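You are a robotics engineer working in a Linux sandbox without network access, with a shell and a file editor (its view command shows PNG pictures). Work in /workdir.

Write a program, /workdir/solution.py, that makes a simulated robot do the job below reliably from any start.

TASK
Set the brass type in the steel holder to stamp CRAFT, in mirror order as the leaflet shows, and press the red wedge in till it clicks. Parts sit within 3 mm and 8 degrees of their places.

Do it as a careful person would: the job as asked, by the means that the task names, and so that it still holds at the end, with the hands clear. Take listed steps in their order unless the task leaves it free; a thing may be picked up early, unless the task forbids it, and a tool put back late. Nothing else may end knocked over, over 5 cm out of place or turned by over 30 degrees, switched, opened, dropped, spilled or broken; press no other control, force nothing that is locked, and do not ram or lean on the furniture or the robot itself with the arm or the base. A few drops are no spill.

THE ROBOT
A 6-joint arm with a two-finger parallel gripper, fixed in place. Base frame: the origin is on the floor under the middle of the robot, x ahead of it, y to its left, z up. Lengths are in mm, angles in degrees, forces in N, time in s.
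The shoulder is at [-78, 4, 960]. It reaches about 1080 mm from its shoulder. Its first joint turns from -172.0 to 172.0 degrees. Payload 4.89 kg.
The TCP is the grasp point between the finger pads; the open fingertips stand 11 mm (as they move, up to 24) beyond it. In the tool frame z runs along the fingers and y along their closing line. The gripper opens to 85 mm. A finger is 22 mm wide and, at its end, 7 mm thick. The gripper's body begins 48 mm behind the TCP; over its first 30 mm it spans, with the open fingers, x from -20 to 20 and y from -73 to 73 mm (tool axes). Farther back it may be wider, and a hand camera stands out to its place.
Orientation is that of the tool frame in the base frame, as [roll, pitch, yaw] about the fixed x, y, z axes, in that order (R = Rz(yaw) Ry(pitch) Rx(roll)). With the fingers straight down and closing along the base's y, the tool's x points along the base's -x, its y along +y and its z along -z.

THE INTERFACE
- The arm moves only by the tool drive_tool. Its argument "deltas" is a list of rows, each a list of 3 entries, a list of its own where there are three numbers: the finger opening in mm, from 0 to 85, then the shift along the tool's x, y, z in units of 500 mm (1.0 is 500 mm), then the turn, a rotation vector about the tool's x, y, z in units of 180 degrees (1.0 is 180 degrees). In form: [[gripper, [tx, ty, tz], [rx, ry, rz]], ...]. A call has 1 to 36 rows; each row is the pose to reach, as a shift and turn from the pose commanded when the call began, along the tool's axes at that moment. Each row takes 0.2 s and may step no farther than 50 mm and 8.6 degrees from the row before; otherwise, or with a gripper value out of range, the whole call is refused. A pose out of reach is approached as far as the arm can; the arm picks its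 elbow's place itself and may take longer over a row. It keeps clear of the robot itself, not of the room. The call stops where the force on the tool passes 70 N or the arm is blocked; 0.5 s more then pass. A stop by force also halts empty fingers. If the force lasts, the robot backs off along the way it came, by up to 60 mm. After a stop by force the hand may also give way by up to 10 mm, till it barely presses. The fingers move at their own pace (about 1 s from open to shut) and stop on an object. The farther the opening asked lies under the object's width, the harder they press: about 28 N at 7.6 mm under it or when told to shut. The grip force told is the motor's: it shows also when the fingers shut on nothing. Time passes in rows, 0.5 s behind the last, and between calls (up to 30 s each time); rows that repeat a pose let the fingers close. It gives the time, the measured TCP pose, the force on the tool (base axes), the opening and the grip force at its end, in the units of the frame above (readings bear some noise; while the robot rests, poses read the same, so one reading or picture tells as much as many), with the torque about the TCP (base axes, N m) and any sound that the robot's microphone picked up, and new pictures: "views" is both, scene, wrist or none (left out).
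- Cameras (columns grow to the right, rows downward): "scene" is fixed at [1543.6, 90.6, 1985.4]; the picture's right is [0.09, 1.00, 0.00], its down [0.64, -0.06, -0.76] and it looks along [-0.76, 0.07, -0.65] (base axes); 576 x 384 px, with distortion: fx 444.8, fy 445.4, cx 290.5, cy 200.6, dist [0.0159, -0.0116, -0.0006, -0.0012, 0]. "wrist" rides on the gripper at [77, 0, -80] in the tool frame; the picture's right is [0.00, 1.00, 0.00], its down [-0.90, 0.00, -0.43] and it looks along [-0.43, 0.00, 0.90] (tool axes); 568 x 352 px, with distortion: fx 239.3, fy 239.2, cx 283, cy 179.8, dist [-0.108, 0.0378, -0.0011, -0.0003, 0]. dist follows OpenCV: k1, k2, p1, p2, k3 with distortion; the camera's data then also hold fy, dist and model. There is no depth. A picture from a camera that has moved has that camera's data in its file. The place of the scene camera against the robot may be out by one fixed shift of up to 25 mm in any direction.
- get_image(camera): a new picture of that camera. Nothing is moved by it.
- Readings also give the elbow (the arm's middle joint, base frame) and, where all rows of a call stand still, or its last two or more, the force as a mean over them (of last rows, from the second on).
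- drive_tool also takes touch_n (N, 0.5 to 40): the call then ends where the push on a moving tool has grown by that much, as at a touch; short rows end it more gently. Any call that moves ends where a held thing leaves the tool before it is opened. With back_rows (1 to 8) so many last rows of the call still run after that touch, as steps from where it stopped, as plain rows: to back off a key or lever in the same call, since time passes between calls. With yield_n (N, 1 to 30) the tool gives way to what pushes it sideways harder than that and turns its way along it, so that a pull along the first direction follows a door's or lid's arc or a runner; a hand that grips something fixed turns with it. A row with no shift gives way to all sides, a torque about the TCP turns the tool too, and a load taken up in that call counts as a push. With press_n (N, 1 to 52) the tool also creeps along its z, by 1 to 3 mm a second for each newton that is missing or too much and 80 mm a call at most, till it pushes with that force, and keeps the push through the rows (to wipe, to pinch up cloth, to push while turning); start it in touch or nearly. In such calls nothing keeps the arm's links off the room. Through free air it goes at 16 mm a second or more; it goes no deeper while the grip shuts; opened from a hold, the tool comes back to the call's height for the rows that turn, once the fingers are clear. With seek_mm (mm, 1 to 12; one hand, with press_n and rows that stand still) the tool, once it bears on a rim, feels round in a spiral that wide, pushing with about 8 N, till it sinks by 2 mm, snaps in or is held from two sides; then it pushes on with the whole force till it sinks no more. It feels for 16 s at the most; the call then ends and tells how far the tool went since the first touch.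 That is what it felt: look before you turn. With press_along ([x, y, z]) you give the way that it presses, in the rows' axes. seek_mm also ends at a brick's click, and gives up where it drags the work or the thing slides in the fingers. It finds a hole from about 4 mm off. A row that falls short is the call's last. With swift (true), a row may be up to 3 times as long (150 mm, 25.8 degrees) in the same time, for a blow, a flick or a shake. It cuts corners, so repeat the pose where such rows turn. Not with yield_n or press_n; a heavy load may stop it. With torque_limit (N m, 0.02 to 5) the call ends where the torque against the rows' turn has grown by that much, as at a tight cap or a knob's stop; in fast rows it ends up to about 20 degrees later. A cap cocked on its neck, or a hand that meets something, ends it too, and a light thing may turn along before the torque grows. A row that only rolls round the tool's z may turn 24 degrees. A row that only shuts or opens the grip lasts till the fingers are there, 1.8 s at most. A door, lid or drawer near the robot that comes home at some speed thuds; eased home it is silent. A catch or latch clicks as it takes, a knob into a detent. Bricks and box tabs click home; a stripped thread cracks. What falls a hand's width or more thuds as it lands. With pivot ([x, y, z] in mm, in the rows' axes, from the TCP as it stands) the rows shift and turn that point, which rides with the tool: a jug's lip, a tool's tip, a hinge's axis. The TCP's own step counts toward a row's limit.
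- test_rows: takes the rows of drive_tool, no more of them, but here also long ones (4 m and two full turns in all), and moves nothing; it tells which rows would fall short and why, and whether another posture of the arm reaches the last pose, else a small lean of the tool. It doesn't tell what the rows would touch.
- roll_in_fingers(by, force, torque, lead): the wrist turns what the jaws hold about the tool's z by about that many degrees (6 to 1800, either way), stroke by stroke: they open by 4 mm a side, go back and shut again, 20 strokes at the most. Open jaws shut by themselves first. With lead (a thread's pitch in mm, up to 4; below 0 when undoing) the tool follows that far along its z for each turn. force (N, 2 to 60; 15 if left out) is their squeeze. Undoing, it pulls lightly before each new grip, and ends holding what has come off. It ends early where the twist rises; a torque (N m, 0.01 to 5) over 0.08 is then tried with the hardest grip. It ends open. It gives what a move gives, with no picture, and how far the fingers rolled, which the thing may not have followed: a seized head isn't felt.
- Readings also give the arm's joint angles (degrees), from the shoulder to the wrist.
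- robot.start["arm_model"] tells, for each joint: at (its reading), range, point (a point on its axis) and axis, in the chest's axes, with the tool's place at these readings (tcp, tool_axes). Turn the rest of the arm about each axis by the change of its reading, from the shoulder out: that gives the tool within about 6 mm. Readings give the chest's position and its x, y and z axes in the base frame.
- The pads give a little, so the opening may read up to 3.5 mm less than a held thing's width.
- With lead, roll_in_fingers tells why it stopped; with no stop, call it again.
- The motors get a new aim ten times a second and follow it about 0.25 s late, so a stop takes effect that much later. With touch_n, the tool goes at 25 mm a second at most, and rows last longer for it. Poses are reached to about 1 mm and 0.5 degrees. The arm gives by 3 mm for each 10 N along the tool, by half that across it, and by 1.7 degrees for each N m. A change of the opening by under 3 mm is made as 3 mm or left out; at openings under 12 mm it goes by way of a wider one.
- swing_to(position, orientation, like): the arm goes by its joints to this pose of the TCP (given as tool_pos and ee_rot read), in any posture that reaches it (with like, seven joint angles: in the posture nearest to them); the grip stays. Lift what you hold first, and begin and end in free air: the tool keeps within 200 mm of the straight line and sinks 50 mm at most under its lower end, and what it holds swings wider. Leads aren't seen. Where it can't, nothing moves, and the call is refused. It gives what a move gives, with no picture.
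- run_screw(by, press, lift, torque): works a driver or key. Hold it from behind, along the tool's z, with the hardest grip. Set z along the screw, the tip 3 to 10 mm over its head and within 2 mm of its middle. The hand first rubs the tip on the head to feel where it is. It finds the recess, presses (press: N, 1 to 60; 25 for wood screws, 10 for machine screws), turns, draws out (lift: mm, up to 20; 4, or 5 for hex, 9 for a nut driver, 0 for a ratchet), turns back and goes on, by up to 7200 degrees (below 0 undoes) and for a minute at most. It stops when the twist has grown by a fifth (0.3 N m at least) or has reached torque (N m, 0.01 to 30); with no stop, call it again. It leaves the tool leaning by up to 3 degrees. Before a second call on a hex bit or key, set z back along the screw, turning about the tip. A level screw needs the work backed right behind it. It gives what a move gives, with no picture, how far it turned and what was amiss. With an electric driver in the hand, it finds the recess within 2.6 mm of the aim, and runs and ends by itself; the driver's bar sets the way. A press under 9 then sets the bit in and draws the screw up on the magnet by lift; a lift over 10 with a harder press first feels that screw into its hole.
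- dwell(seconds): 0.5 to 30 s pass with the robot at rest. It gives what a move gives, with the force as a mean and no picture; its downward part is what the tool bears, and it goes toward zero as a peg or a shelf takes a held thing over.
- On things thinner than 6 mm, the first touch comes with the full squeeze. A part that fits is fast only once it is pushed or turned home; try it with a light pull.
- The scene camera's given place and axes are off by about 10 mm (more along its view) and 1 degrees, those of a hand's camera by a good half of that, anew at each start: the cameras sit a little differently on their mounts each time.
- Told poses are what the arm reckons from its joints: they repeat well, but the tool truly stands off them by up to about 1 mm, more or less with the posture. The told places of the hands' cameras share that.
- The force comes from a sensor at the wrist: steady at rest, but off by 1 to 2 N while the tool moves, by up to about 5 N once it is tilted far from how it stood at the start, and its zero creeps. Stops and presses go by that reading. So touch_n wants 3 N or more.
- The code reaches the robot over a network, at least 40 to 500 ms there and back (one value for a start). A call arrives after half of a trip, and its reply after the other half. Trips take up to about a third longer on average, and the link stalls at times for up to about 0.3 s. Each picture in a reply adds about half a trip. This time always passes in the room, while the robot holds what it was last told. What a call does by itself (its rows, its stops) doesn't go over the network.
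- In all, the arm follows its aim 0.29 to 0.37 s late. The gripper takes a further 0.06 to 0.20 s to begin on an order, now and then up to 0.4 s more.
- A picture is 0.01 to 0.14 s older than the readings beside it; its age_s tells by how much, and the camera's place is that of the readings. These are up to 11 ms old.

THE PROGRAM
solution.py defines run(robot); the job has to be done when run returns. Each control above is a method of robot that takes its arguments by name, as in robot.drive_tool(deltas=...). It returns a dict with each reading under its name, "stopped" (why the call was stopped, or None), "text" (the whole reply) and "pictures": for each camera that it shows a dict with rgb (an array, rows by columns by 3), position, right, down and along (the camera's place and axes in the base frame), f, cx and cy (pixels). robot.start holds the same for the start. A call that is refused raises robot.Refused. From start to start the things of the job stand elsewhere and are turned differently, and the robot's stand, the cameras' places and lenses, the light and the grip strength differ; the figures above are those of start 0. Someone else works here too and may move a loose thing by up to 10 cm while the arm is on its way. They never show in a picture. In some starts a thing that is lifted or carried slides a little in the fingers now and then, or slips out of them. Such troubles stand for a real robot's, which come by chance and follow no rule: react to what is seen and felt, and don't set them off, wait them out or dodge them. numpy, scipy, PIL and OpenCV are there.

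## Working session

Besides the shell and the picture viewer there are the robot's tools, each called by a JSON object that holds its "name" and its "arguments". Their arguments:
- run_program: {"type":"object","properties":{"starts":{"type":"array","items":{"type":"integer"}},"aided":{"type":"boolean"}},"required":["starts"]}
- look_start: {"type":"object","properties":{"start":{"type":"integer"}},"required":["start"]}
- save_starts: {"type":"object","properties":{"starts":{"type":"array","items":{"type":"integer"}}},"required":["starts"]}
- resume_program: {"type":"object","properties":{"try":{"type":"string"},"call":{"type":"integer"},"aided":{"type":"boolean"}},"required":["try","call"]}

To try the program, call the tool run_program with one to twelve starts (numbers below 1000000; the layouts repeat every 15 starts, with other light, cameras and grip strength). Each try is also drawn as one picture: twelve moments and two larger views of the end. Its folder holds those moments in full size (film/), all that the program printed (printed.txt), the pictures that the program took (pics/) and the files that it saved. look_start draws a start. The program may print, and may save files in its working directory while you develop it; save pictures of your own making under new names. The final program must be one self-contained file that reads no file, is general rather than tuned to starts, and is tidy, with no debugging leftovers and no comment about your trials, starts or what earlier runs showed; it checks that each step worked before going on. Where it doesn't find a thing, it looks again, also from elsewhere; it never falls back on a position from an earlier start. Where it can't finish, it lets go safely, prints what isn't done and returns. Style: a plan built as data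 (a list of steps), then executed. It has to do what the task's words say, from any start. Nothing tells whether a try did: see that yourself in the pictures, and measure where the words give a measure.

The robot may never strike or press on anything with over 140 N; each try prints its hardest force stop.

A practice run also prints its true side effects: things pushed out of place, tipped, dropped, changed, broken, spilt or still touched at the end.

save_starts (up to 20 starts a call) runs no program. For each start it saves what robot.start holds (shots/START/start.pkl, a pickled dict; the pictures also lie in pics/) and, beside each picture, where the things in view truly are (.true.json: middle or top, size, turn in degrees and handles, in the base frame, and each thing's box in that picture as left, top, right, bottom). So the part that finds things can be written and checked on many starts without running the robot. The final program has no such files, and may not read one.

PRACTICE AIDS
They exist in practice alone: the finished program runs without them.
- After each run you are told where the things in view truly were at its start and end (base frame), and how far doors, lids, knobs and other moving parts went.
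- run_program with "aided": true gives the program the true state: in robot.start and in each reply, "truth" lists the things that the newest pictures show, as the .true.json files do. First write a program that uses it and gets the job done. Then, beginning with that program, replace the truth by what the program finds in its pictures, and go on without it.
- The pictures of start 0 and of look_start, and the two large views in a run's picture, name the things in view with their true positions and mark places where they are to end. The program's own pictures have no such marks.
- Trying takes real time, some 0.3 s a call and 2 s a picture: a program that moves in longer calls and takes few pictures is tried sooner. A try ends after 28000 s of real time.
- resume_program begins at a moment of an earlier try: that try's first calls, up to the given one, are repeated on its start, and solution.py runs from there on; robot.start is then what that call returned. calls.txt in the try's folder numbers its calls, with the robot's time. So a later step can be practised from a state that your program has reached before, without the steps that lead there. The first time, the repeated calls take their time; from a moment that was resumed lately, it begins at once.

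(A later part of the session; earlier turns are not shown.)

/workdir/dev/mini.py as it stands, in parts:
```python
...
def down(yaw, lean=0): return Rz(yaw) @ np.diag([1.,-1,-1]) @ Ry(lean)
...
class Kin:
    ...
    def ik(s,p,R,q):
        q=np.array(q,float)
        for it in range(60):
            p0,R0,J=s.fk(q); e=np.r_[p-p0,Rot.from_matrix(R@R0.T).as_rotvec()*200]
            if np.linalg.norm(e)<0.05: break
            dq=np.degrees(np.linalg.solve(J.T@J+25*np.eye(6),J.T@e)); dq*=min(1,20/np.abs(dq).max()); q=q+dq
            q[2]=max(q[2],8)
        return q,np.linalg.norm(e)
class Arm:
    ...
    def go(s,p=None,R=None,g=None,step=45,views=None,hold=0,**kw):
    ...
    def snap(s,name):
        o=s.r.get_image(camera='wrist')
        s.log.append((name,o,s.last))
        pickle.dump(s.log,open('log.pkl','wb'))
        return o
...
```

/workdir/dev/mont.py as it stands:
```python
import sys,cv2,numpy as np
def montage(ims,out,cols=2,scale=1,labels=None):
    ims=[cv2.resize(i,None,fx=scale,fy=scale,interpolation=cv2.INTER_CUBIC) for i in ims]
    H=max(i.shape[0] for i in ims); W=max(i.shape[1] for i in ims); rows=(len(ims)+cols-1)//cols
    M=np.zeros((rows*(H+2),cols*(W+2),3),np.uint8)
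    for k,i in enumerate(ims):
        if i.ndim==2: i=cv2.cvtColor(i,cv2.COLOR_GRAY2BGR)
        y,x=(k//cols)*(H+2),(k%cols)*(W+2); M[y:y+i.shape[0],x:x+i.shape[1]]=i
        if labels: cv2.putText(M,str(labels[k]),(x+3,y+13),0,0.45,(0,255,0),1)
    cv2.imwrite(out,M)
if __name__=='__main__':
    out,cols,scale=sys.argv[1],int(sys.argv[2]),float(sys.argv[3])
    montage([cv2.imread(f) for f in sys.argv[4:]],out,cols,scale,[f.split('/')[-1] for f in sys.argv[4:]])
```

View /workdir/pics/m1.png

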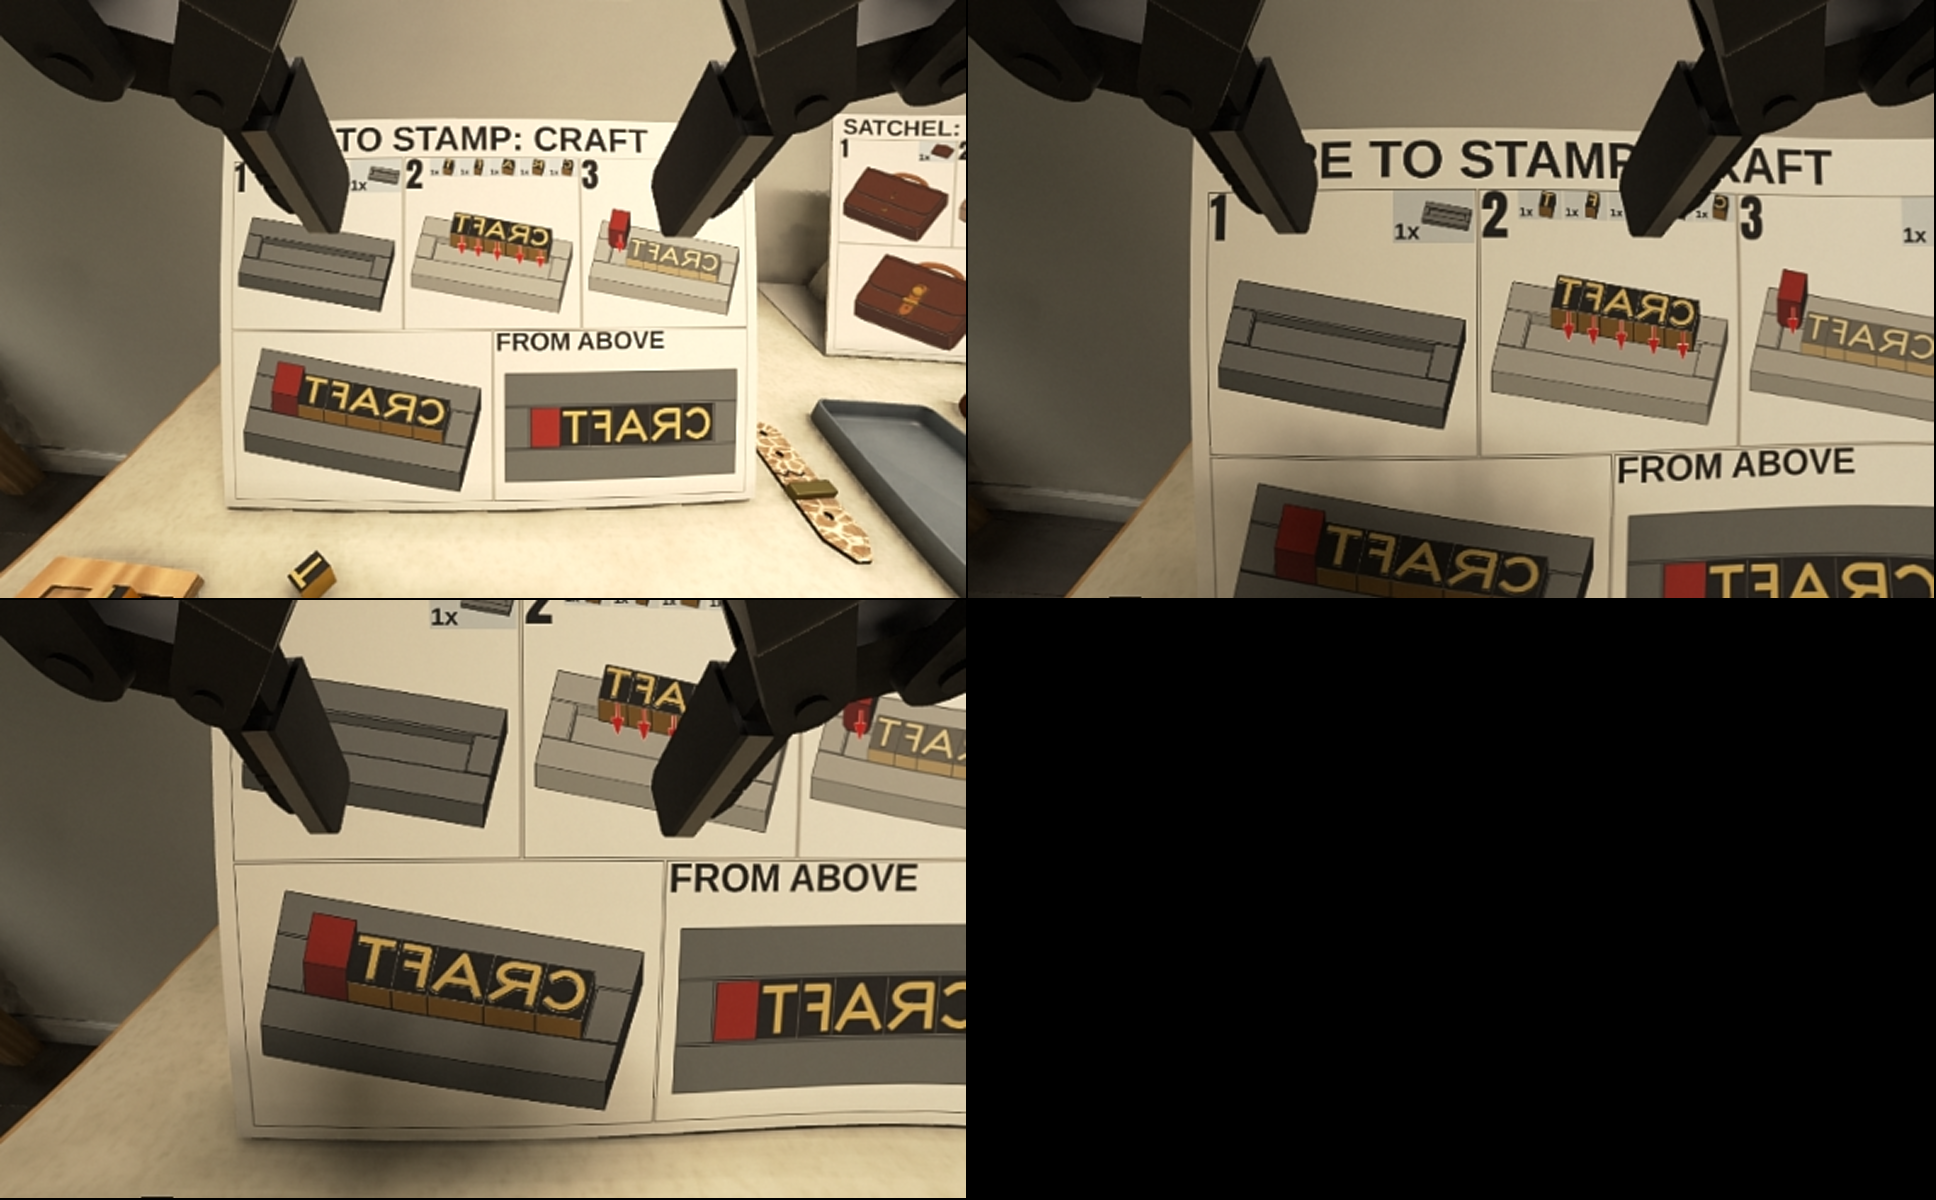

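View /workdir/pics/m2.png

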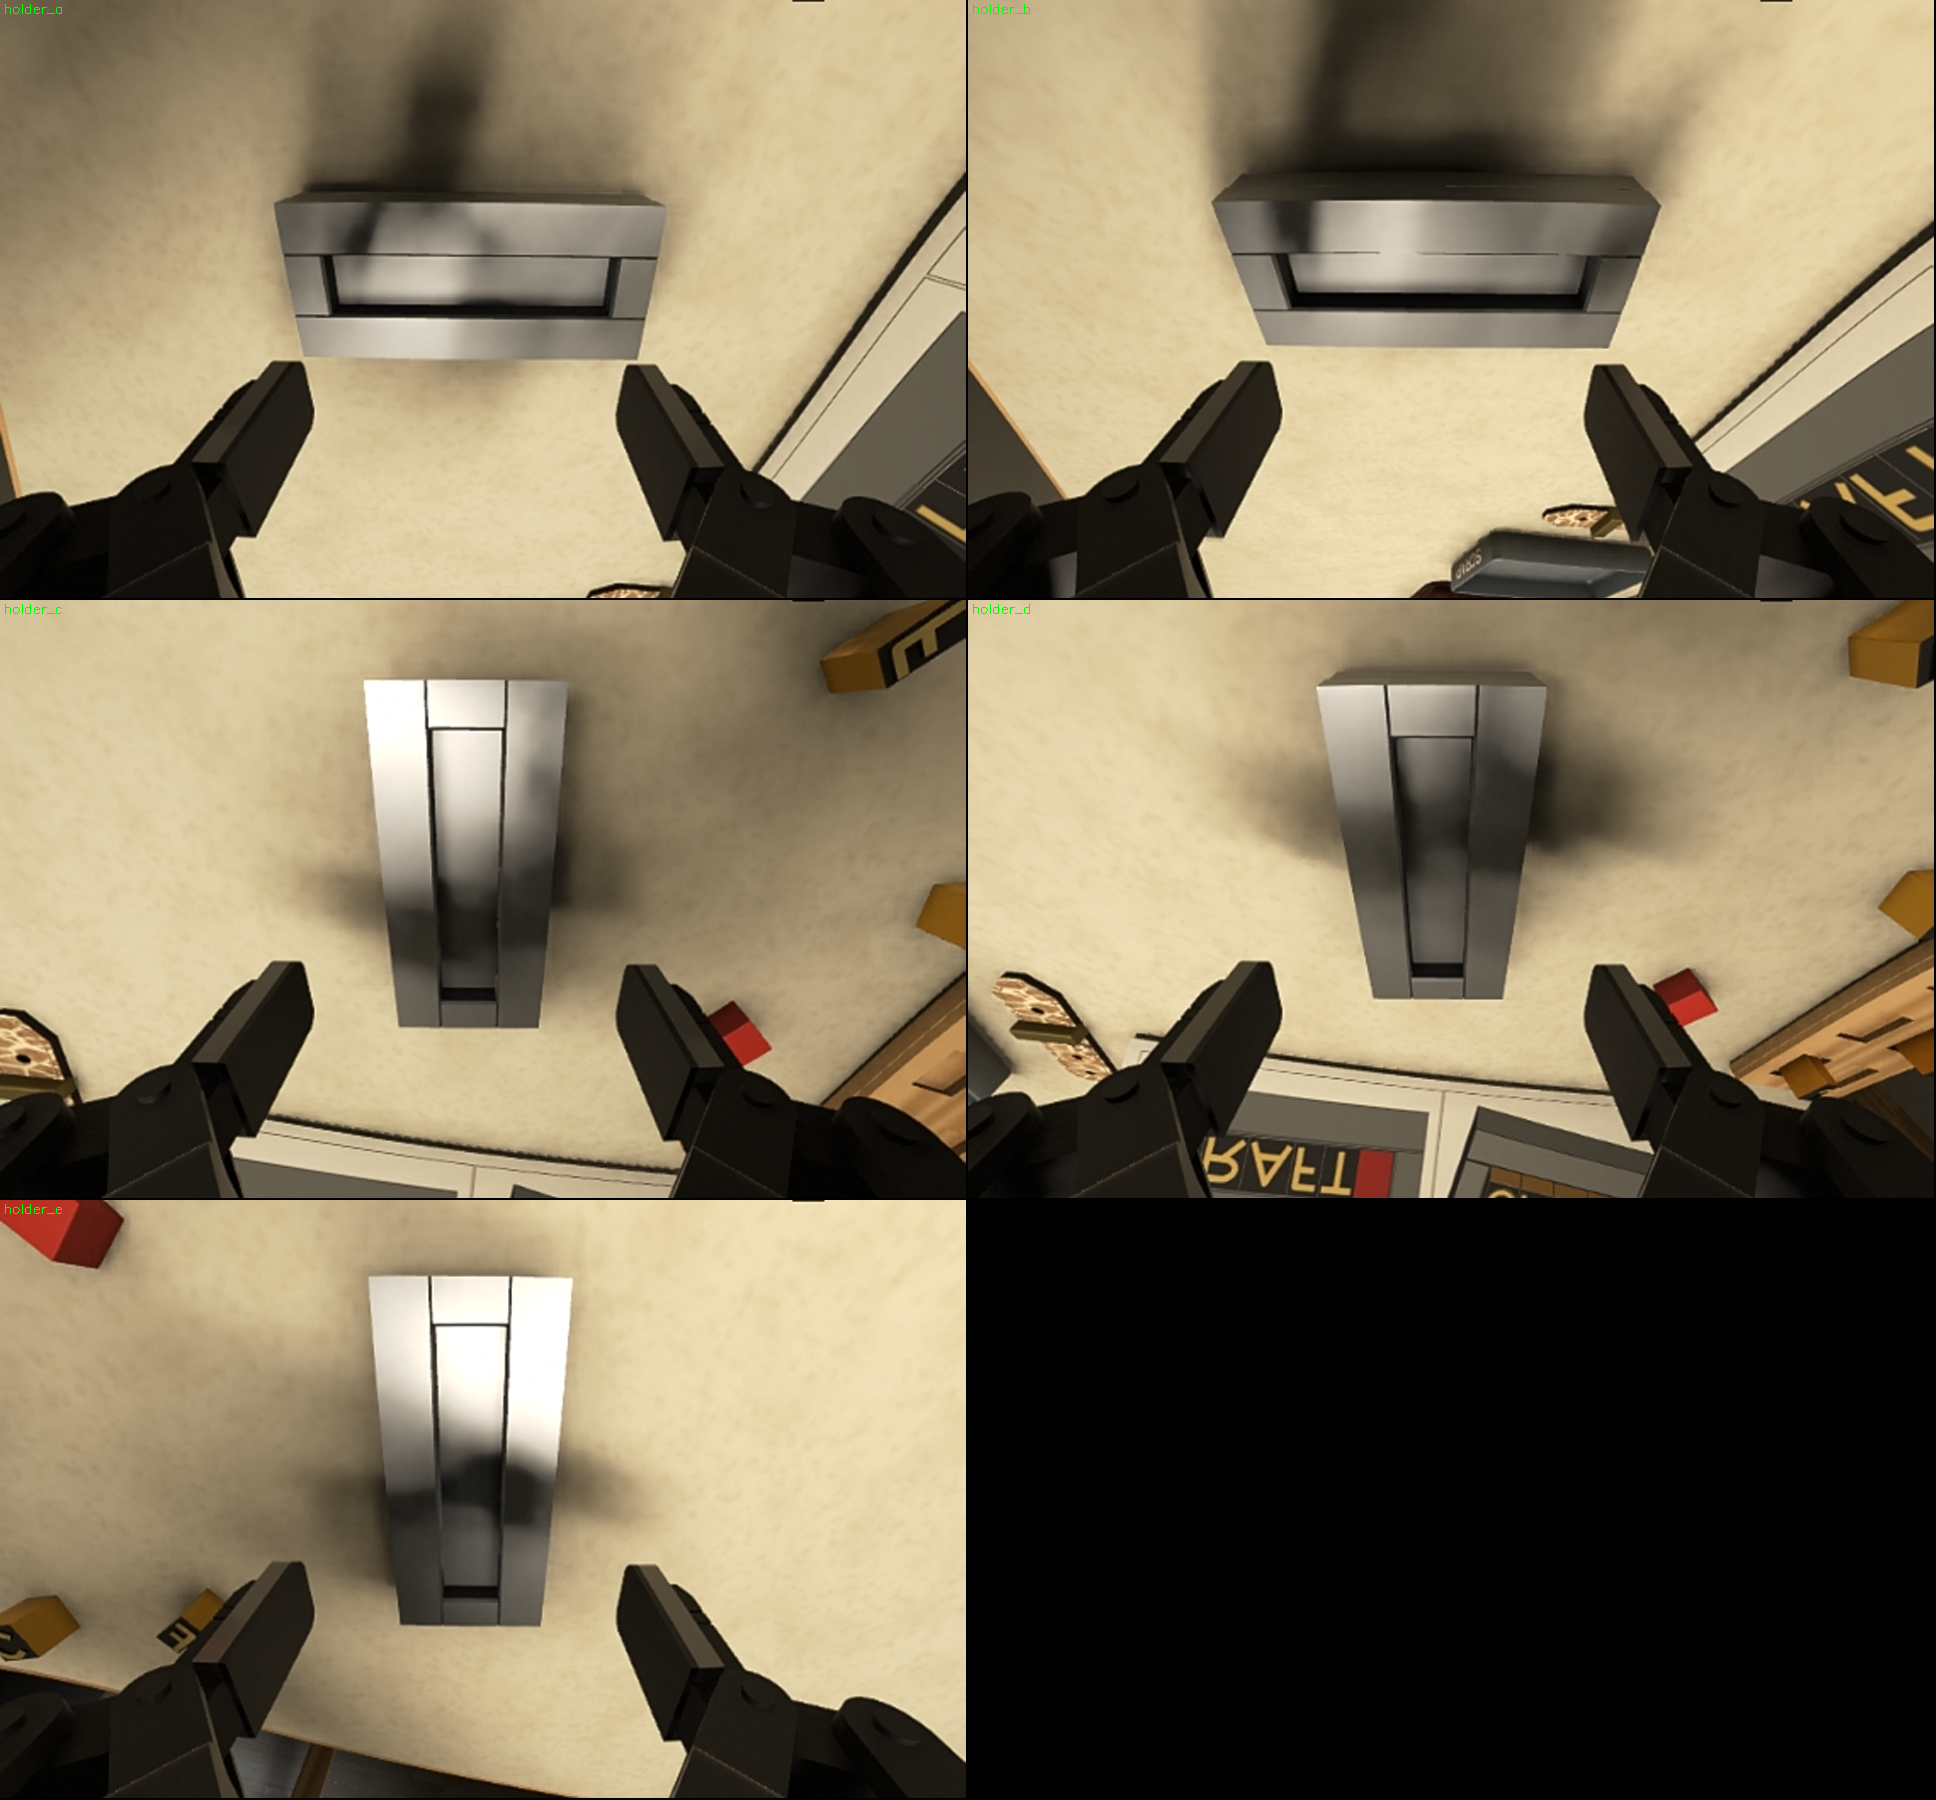

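View /workdir/pics/m3.png

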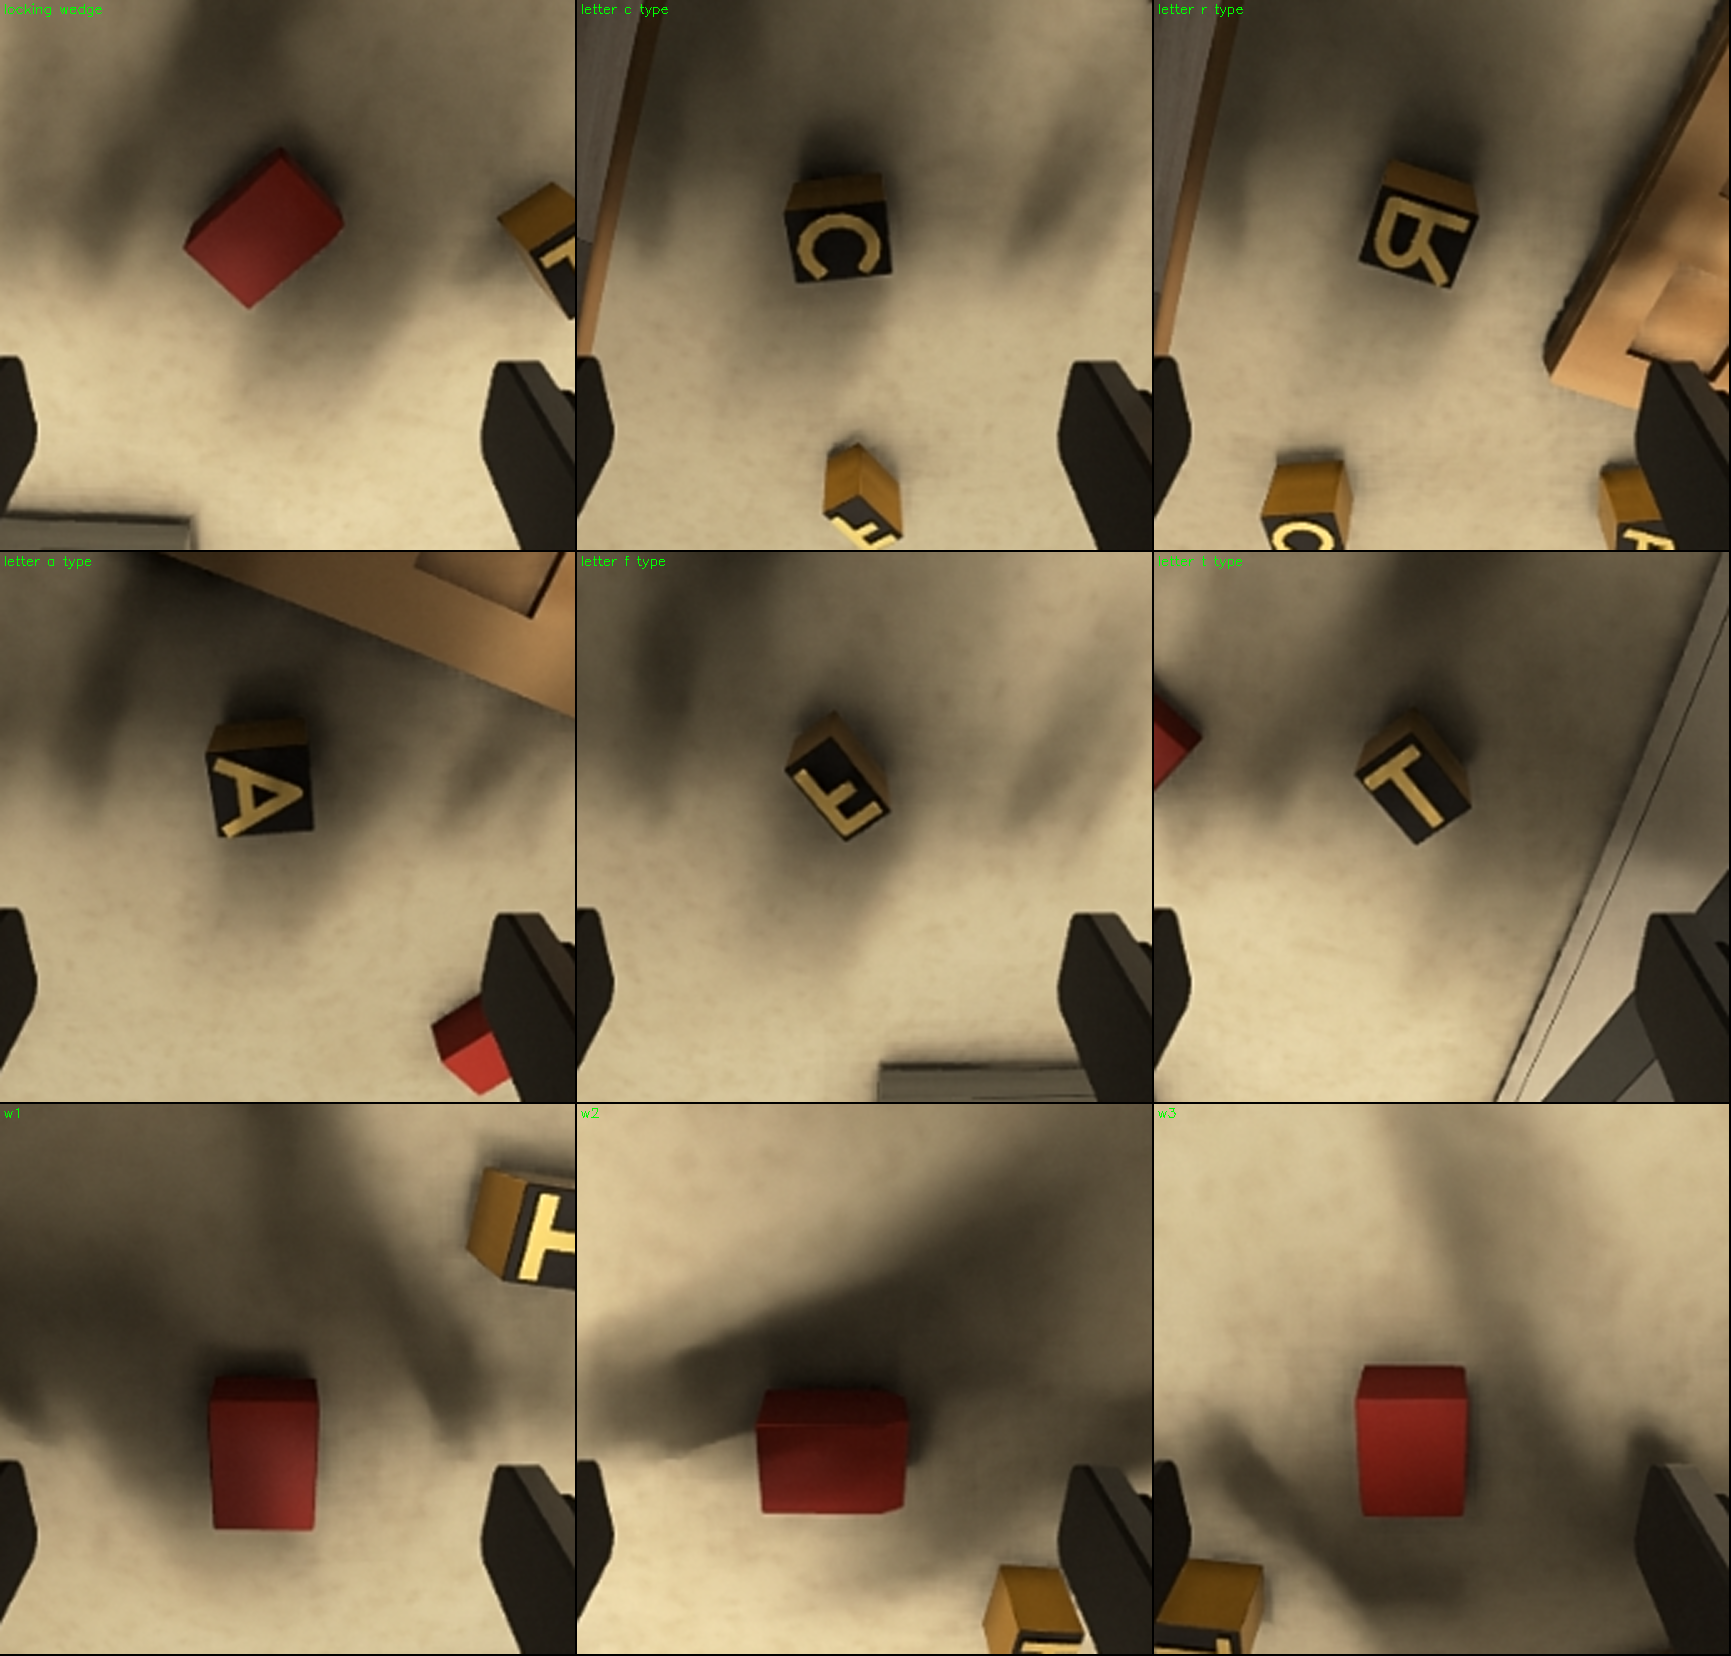

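```bash
cd /workdir; cat > dev/v0.py <<'EOF'
import pickle,sys,cv2,numpy as np
from scipy.spatial.transform import Rotation as Rot
from scipy.optimize import least_squares
from scipy.ndimage import map_coordinates
sys.path.insert(0,'/workdir/dev')
from mont import montage
def Rz(a): return Rot.from_euler('z', a, degrees=True).as_matrix()
def proj(pic,P,m=np.zeros(6)):
    R=np.array([pic['right'],pic['down'],pic['along']]).T
    pos=pic['position']+R@m[:3]; R=R@Rot.from_rotvec(np.radians(m[3:6])).as_matrix()
    c=(P-pos)@R; x,y=c[...,0]/c[...,2],c[...,1]/c[...,2]
    k1,k2,p1,p2,k3=pic['dist']; r2=x*x+y*y; g=1+r2*(k1+r2*(k2+r2*k3))
    return np.stack([pic['f']*(x*g+2*p1*x*y+p2*(r2+2*x*x))+pic['cx'],pic['fy']*(y*g+p1*(r2+2*y*y)+2*p2*x*y)+pic['cy']],-1)
def rect(pic,c,yaw,w,h,s,m=np.zeros(6)):
    X,Y=np.meshgrid((np.arange(int(w*s))+.5)/s-w/2,h/2-(np.arange(int(h*s))+.5)/s)
    P=np.stack([X,Y,0*X],-1)@Rz(yaw).T+c
    uv=proj(pic,P,m).astype(np.float32)
    return cv2.remap(pic['rgb'],uv[...,0],uv[...,1],cv2.INTER_CUBIC)
EOF
python3 -c "
import sys; sys.path.insert(0,'dev')
from v0 import *
L=pickle.load(open('runs/003_start0/log.pkl','rb'))
print(L[3][1].keys(),L[3][1]['taken'],L[3][2].keys(), L[3][2]['pictures'])
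ims=[rect(l[1]['pictures']['wrist'],np.array([551,744,764.]),-71,160,90,5)[...,::-1] for l in L if l[0].startswith('holder')]
pic=L[2][1]['pictures']['wrist']['rgb'][::-1,::-1,::-1]
ims.append(cv2.resize(pic[160:310,140:400],None,fx=3,fy=3,interpolation=cv2.INTER_CUBIC))
montage(ims,'pics/m.png',2,1)
"
```

```text
dict_keys(['stopped', 'text', 'taken', 'truth', 'pictures'])  dict_keys(['stopped', 'text', 't', 'tool_pos', 'ee_rot', 'ft_force', 'mean force', 'wrist_torque', 'finger_gap', 'finger_force', 'joint angles', 'elbow', "joints allow a turn about the tool's z of", 'chest position', 'chest axes', 'truth', 'pictures']) {}
```

View /workdir/pics/m.png

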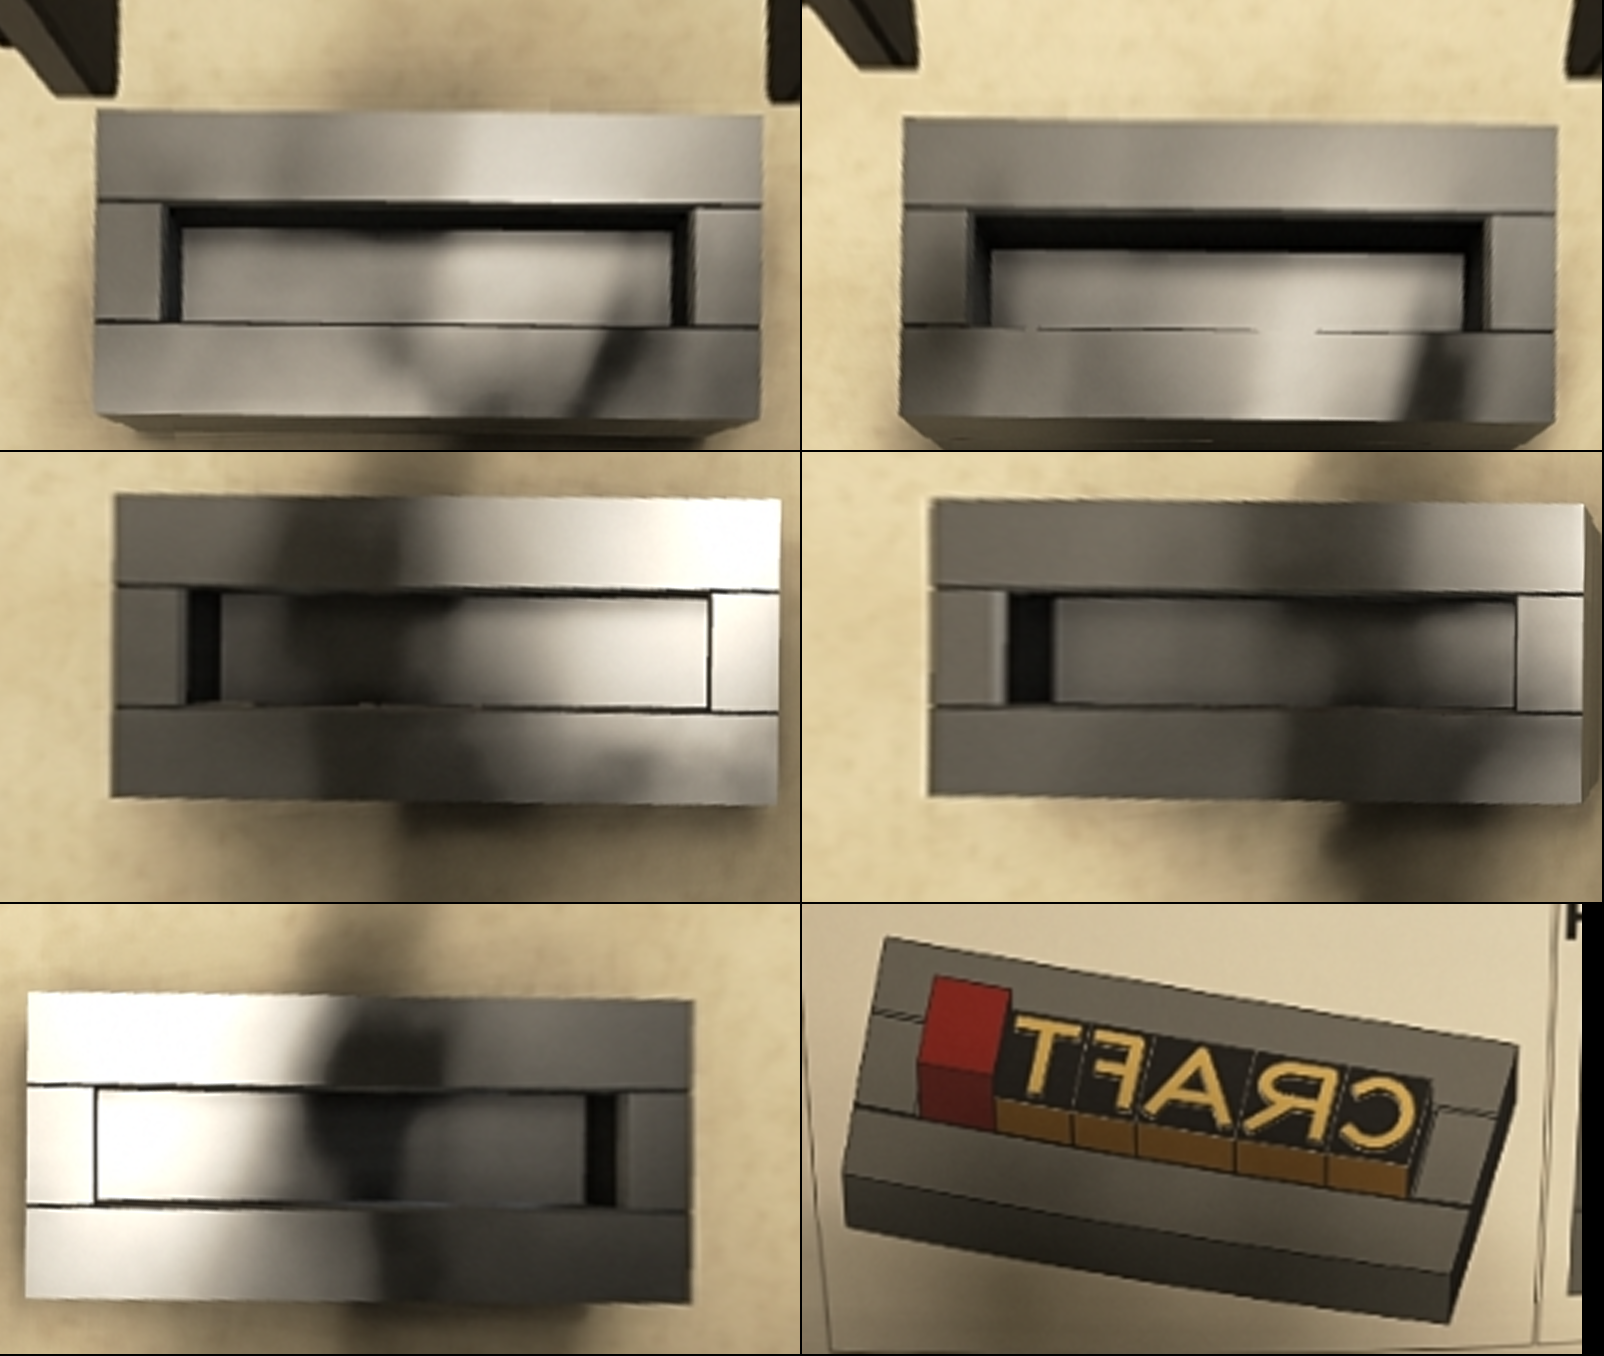

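```bash
cd /workdir && cat dev/mini.py > solution.py; cat >> solution.py <<'EOF'
def run(robot):
    a=Arm(robot)
    def big(p,R,g=None):
        # yaw-safe move
        q,e=a.k.ik(p,R,a.q()); 
        if abs(q[5])>172:
            w=Rot.from_matrix(a.R.T@R).as_rotvec(degrees=True)
            a.go(a.p,a.R@Rot.from_rotvec([0,0,-np.sign(w[2])*170],degrees=True).as_matrix(),g)
        return a.go(p,R,g,hold=1)
    def touch(d,n=4,step=1.0):
        return a.go(a.p+np.array(d,float),step=step,touch_n=n)
    T={t['name']:t for t in robot.start['truth']}
    h=T['type holder']; hc=np.array(h['centre']); hy=h['yaw']; H=Rz(hy)
    big([250,650,850],down(hy+180))
    for g in (85,40,22,0):
        a.go([250,650,775],g=g,hold=6); a.snap('g%d'%g); touch([0,0,-30]); a.go(a.p+[0,0,10])
    a.go(a.p+[0,0,60]); a.go(hc+[0,0,70]); a.go(hc+[0,0,42],hold=1); touch([0,0,-25]); a.snap('floor'); touch(H@[0,12,0],3,0.5); a.go(a.p+H@[0,-3,0]); touch(H@[0,-14,0],3,.5); a.go(a.p+H@[0,3,0]); a.go(a.p+[0,0,60])
    W=dict(c=18,r=19,a=20,f=13,t=16); x=51.5
    for n in 'craft':
        t=T['letter %s type'%n]; c=np.array(t['centre']); Lr=Rz(t['yaw']); w=W[n]
        off=np.array([w/2-11-1.5,0,0])
        R=down(t['yaw']+180)
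        big(c+Lr@off+[0,0,80],R,40); a.snap('above '+n)
        zt=740+23+12
        a.go(np.r_[(c+Lr@off)[:2],zt],hold=1); a.snap('pre '+n); a.go(g=0,hold=2); a.snap('held0 '+n); a.go(a.p+[0,0,45],hold=1)
        pl=hc+H@(off+[x-w/2-6,0,0]); big(np.r_[pl[:2],zt+45],down(hy+180)); a.go(np.r_[pl[:2],zt+24+3],hold=1); a.snap('over '+n)
        touch([0,0,-11],4); a.snap('in '+n)
        touch(H@[8,0,0],3,.5); a.snap('slid '+n)
        a.go(a.p+H@[-.5,0,0]); touch([0,0,-6],3,.5)
        a.go(g=32,hold=2); a.go(a.p+[0,0,45],hold=1); a.snap('done '+n); x-=w
    t=T['locking wedge']; c=np.array(t['centre']); wy=t['yaw']
    big(c+[0,0,80],down(wy+180),40); a.snap('wedge a')
    R=down(wy+180,-25); G=c+Rz(wy)@[-6,0,1.5]
    a.go(G-R[:,2]*(16+30),R,hold=1); a.snap('wedge b'); a.go(G-R[:,2]*18.5,hold=1,touch_n=4); a.go(g=0,hold=2); a.snap('wedge c'); a.go(a.p+[0,0,80])
    a.go([200,700,870]); big([200,700,870],down(70)); a.snap('wedge d')
    R=down(70,65); G=np.array([200,700,740+21.]); a.go(G-R[:,2]*18.5+[0,0,60],R); a.go(G-R[:,2]*18.5+[0,0,6],hold=1); a.snap('wedge e'); touch([0,0,-10],3,.5); a.go(g=40,hold=2); a.snap('wedge f'); a.go(a.p+[0,0,70])
    a.go([200,700,850],down(70),hold=1); o=a.snap('wedge g'); t=[t for t in o['truth'] if 'wedge' in t['name']][0]; print(t)
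    c=np.array(t['centre']); off=np.array([4.5,0,0]); zt=740+23+20
    a.go(np.r_[(c+Rz(70)@off)[:2],zt],hold=1); a.snap('wedge h'); a.go(g=0,hold=2); a.go(a.p+[0,0,60])
    pl=hc+H@(-off+[-43,0,0]); big(np.r_[pl[:2],zt+60],down(hy+180)); a.go(np.r_[pl[:2],zt+24+12],hold=1); a.snap('wedge i')
    for k in range(8): touch([0,0,-3],20); a.snap('wedge j%d'%k)
    a.go(g=35,hold=2); a.go(a.p+[0,0,40]); a.go(np.r_[(hc+H@[-43,0,0])[:2],815],g=0,hold=4); touch([0,0,-15]); 
    for k in range(8): touch([0,0,-1.5],20)
    a.go(a.p+[0,0,60],g=85,hold=4); a.snap('end')
EOF
```

```text
(no output)
```

{"name": "run_program", "arguments": {"starts": [13], "aided": true}}

```text
start 13: the program ran to its end; ended at 231 s after 179 calls; force stops 0; side effects: none; picture: runs/004_start13/film.png
truly, at the start (base frame, mm): type holder middle [422.0, 622.0, 752.0], turned 94.0 degrees; letter c type middle [316.0, 571.0, 752.0], turned -117.0 degrees; letter r type middle [358.0, 701.0, 752.0], turned 92.0 degrees; letter a type middle [250.0, 802.0, 752.0], turned 85.0 degrees; letter f type middle [356.0, 755.0, 752.0], turned 52.0 degrees; letter t type middle [298.0, 827.0, 752.0], turned -163.0 degrees; locking wedge middle [119.0, 827.0, 748.0], turned 158.0 degrees; letter e type middle [122.0, 665.0, 762.0], turned 0.0 degrees; type board middle [145.0, 690.0, 747.0], turned 0.0 degrees; letter g type middle [122.0, 715.0, 762.0], turned -180.0 degrees; letter j type middle [168.0, 765.0, 762.0], turned 0.0 degrees
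truly, at the end (base frame, mm): type holder middle [422.0, 622.0, 752.0], turned 94.0 degrees; letter c type middle [419.0, 665.0, 766.0], turned 94.0 degrees; letter r type middle [308.0, 736.0, 752.0], turned 93.0 degrees; letter a type middle [422.0, 629.0, 766.0], turned 95.0 degrees; letter f type middle [423.0, 612.0, 766.0], turned 95.0 degrees; letter t type middle [424.0, 597.0, 766.0], turned 94.0 degrees; locking wedge middle [392.0, 535.0, 751.0], turned -94.0 degrees; type board middle [145.0, 690.0, 747.0], turned 0.0 degrees; letter e type middle [122.0, 665.0, 762.0], turned 0.0 degrees; letter g type middle [122.0, 715.0, 762.0], turned 180.0 degrees; leaflet middle [321.0, 986.0, 873.0], turned -7.0 degrees; cracked strap middle [644.0, 914.0, 746.0], turned 8.0 degrees
4.3 580.  798.1] [ 47.  39.  90. 130.  90. -47.] -> t: 222.7 | tool_pos: [424.3, 580.0, 801.1] | ee_rot: [-180.0, 0.3, -86.0] | ft_force: [-1.4, -2.4, 7.9] | wrist_torque: [0.16, -0.02, -0.01] | finger_gap: 0.0 | finger_force: 12.9 | joint angles: [46.5, 39.0, 0.0, 90.3, 129.5, 89.8, -47.5] | STOP None
go [424.3 580.  796.6] [ 47.  39.  90. 130.  90. -47.] -> t: 223.7 | tool_pos: [424.3, 580.0, 801.1] | ee_rot: [-180.0, 0.4, -86.0] | ft_force: [-1.9, -2.5, 9.6] | wrist_torque: [0.12, -0.03, -0.01] | finger_gap: 0.0 | finger_force: 13.5 | joint angles: [46.5, 39.0, 0.0, 90.3, 129.6, 89.7, -47.5] | STOP None
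go [424.3 580.  795.1] [ 47.  39.  90. 130.  90. -47.] -> t: 224.8 | tool_pos: [424.3, 579.9, 801.0] | ee_rot: [-180.0, 0.5, -86.0] | ft_force: [-2.8, -3.7, 13.9] | wrist_torque: [0.17, 0.0, 0.01] | finger_gap: 0.0 | finger_force: 13.0 | joint angles: [46.5, 39.0, 0.0, 90.4, 129.7, 89.7, -47.6] | STOP None
go [424.3 580.  793.6] [ 47.  40.  90. 130.  90. -47.] -> t: 225.9 | tool_pos: [424.3, 579.9, 801.0] | ee_rot: [-179.9, 0.5, -86.0] | ft_force: [-3.1, -4.3, 16.3] | wrist_torque: [0.19, 0.04, 0.0] | finger_gap: 0.0 | finger_force: 13.2 | joint angles: [46.5, 39.0, 0.0, 90.4, 129.7, 89.7, -47.6] | STOP None
go [424.3 580.  792.1] [ 47.  40.  90. 130.  90. -47.] -> t: 227.0 | tool_pos: [424.3, 579.9, 801.0] | ee_rot: [-179.9, 0.6, -86.0] | ft_force: [-4.3, -5.5, 20.6] | wrist_torque: [0.21, 0.03, 0.0] | finger_gap: 0.0 | finger_force: 13.3 | joint angles: [46.4, 39.0, 0.0, 90.5, 129.9, 89.6, -47.6] | STOP None
go [424.3 580.  790.6] [ 47.  40.  91. 131.  90. -47.] -> t: 228.0 | tool_pos: [424.3, 579.9, 801.0] | ee_rot: [-179.9, 0.7, -85.9] | ft_force: [-4.7, -5.9, 22.6] | wrist_torque: [0.2, 0.06, 0.02] | finger_gap: 0.0 | finger_force: 12.9 | joint angles: [46.4, 39.0, 0.0, 90.5, 129.9, 89.6, -47.6] | STOP None
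go [424.3 580.  789.1] [ 47.  40.  91. 131.  90. -47.] -> t: 229.1 | tool_pos: [424.3, 579.8, 800.9] | ee_rot: [-179.9, 0.8, -85.9] | ft_force: [-5.7, -7.0, 27.2] | wrist_torque: [0.22, 0.08, 0.01] | finger_gap: 0.0 | finger_force: 13.2 | joint angles: [46.4, 38.9, 0.0, 90.6, 130.0, 89.5, -47.7] | STOP None
go [424.3 580.  849.1] [ 47.  35.  88. 124.  90. -47.] -> t: 231.0 | tool_pos: [424.3, 580.3, 848.6] | ee_rot: [-179.9, 0.2, -85.9] | ft_force: [-0.3, -0.9, -0.9] | mean force: [-0.17, -1.21, -0.65] | wrist_torque: [0.13, -0.05, 0.0] | finger_gap: 84.9 | finger_force: 0.1 | joint angles: [46.5, 35.1, 0.0, 88.5, 123.8, 89.9, -47.5] | STOP None
```

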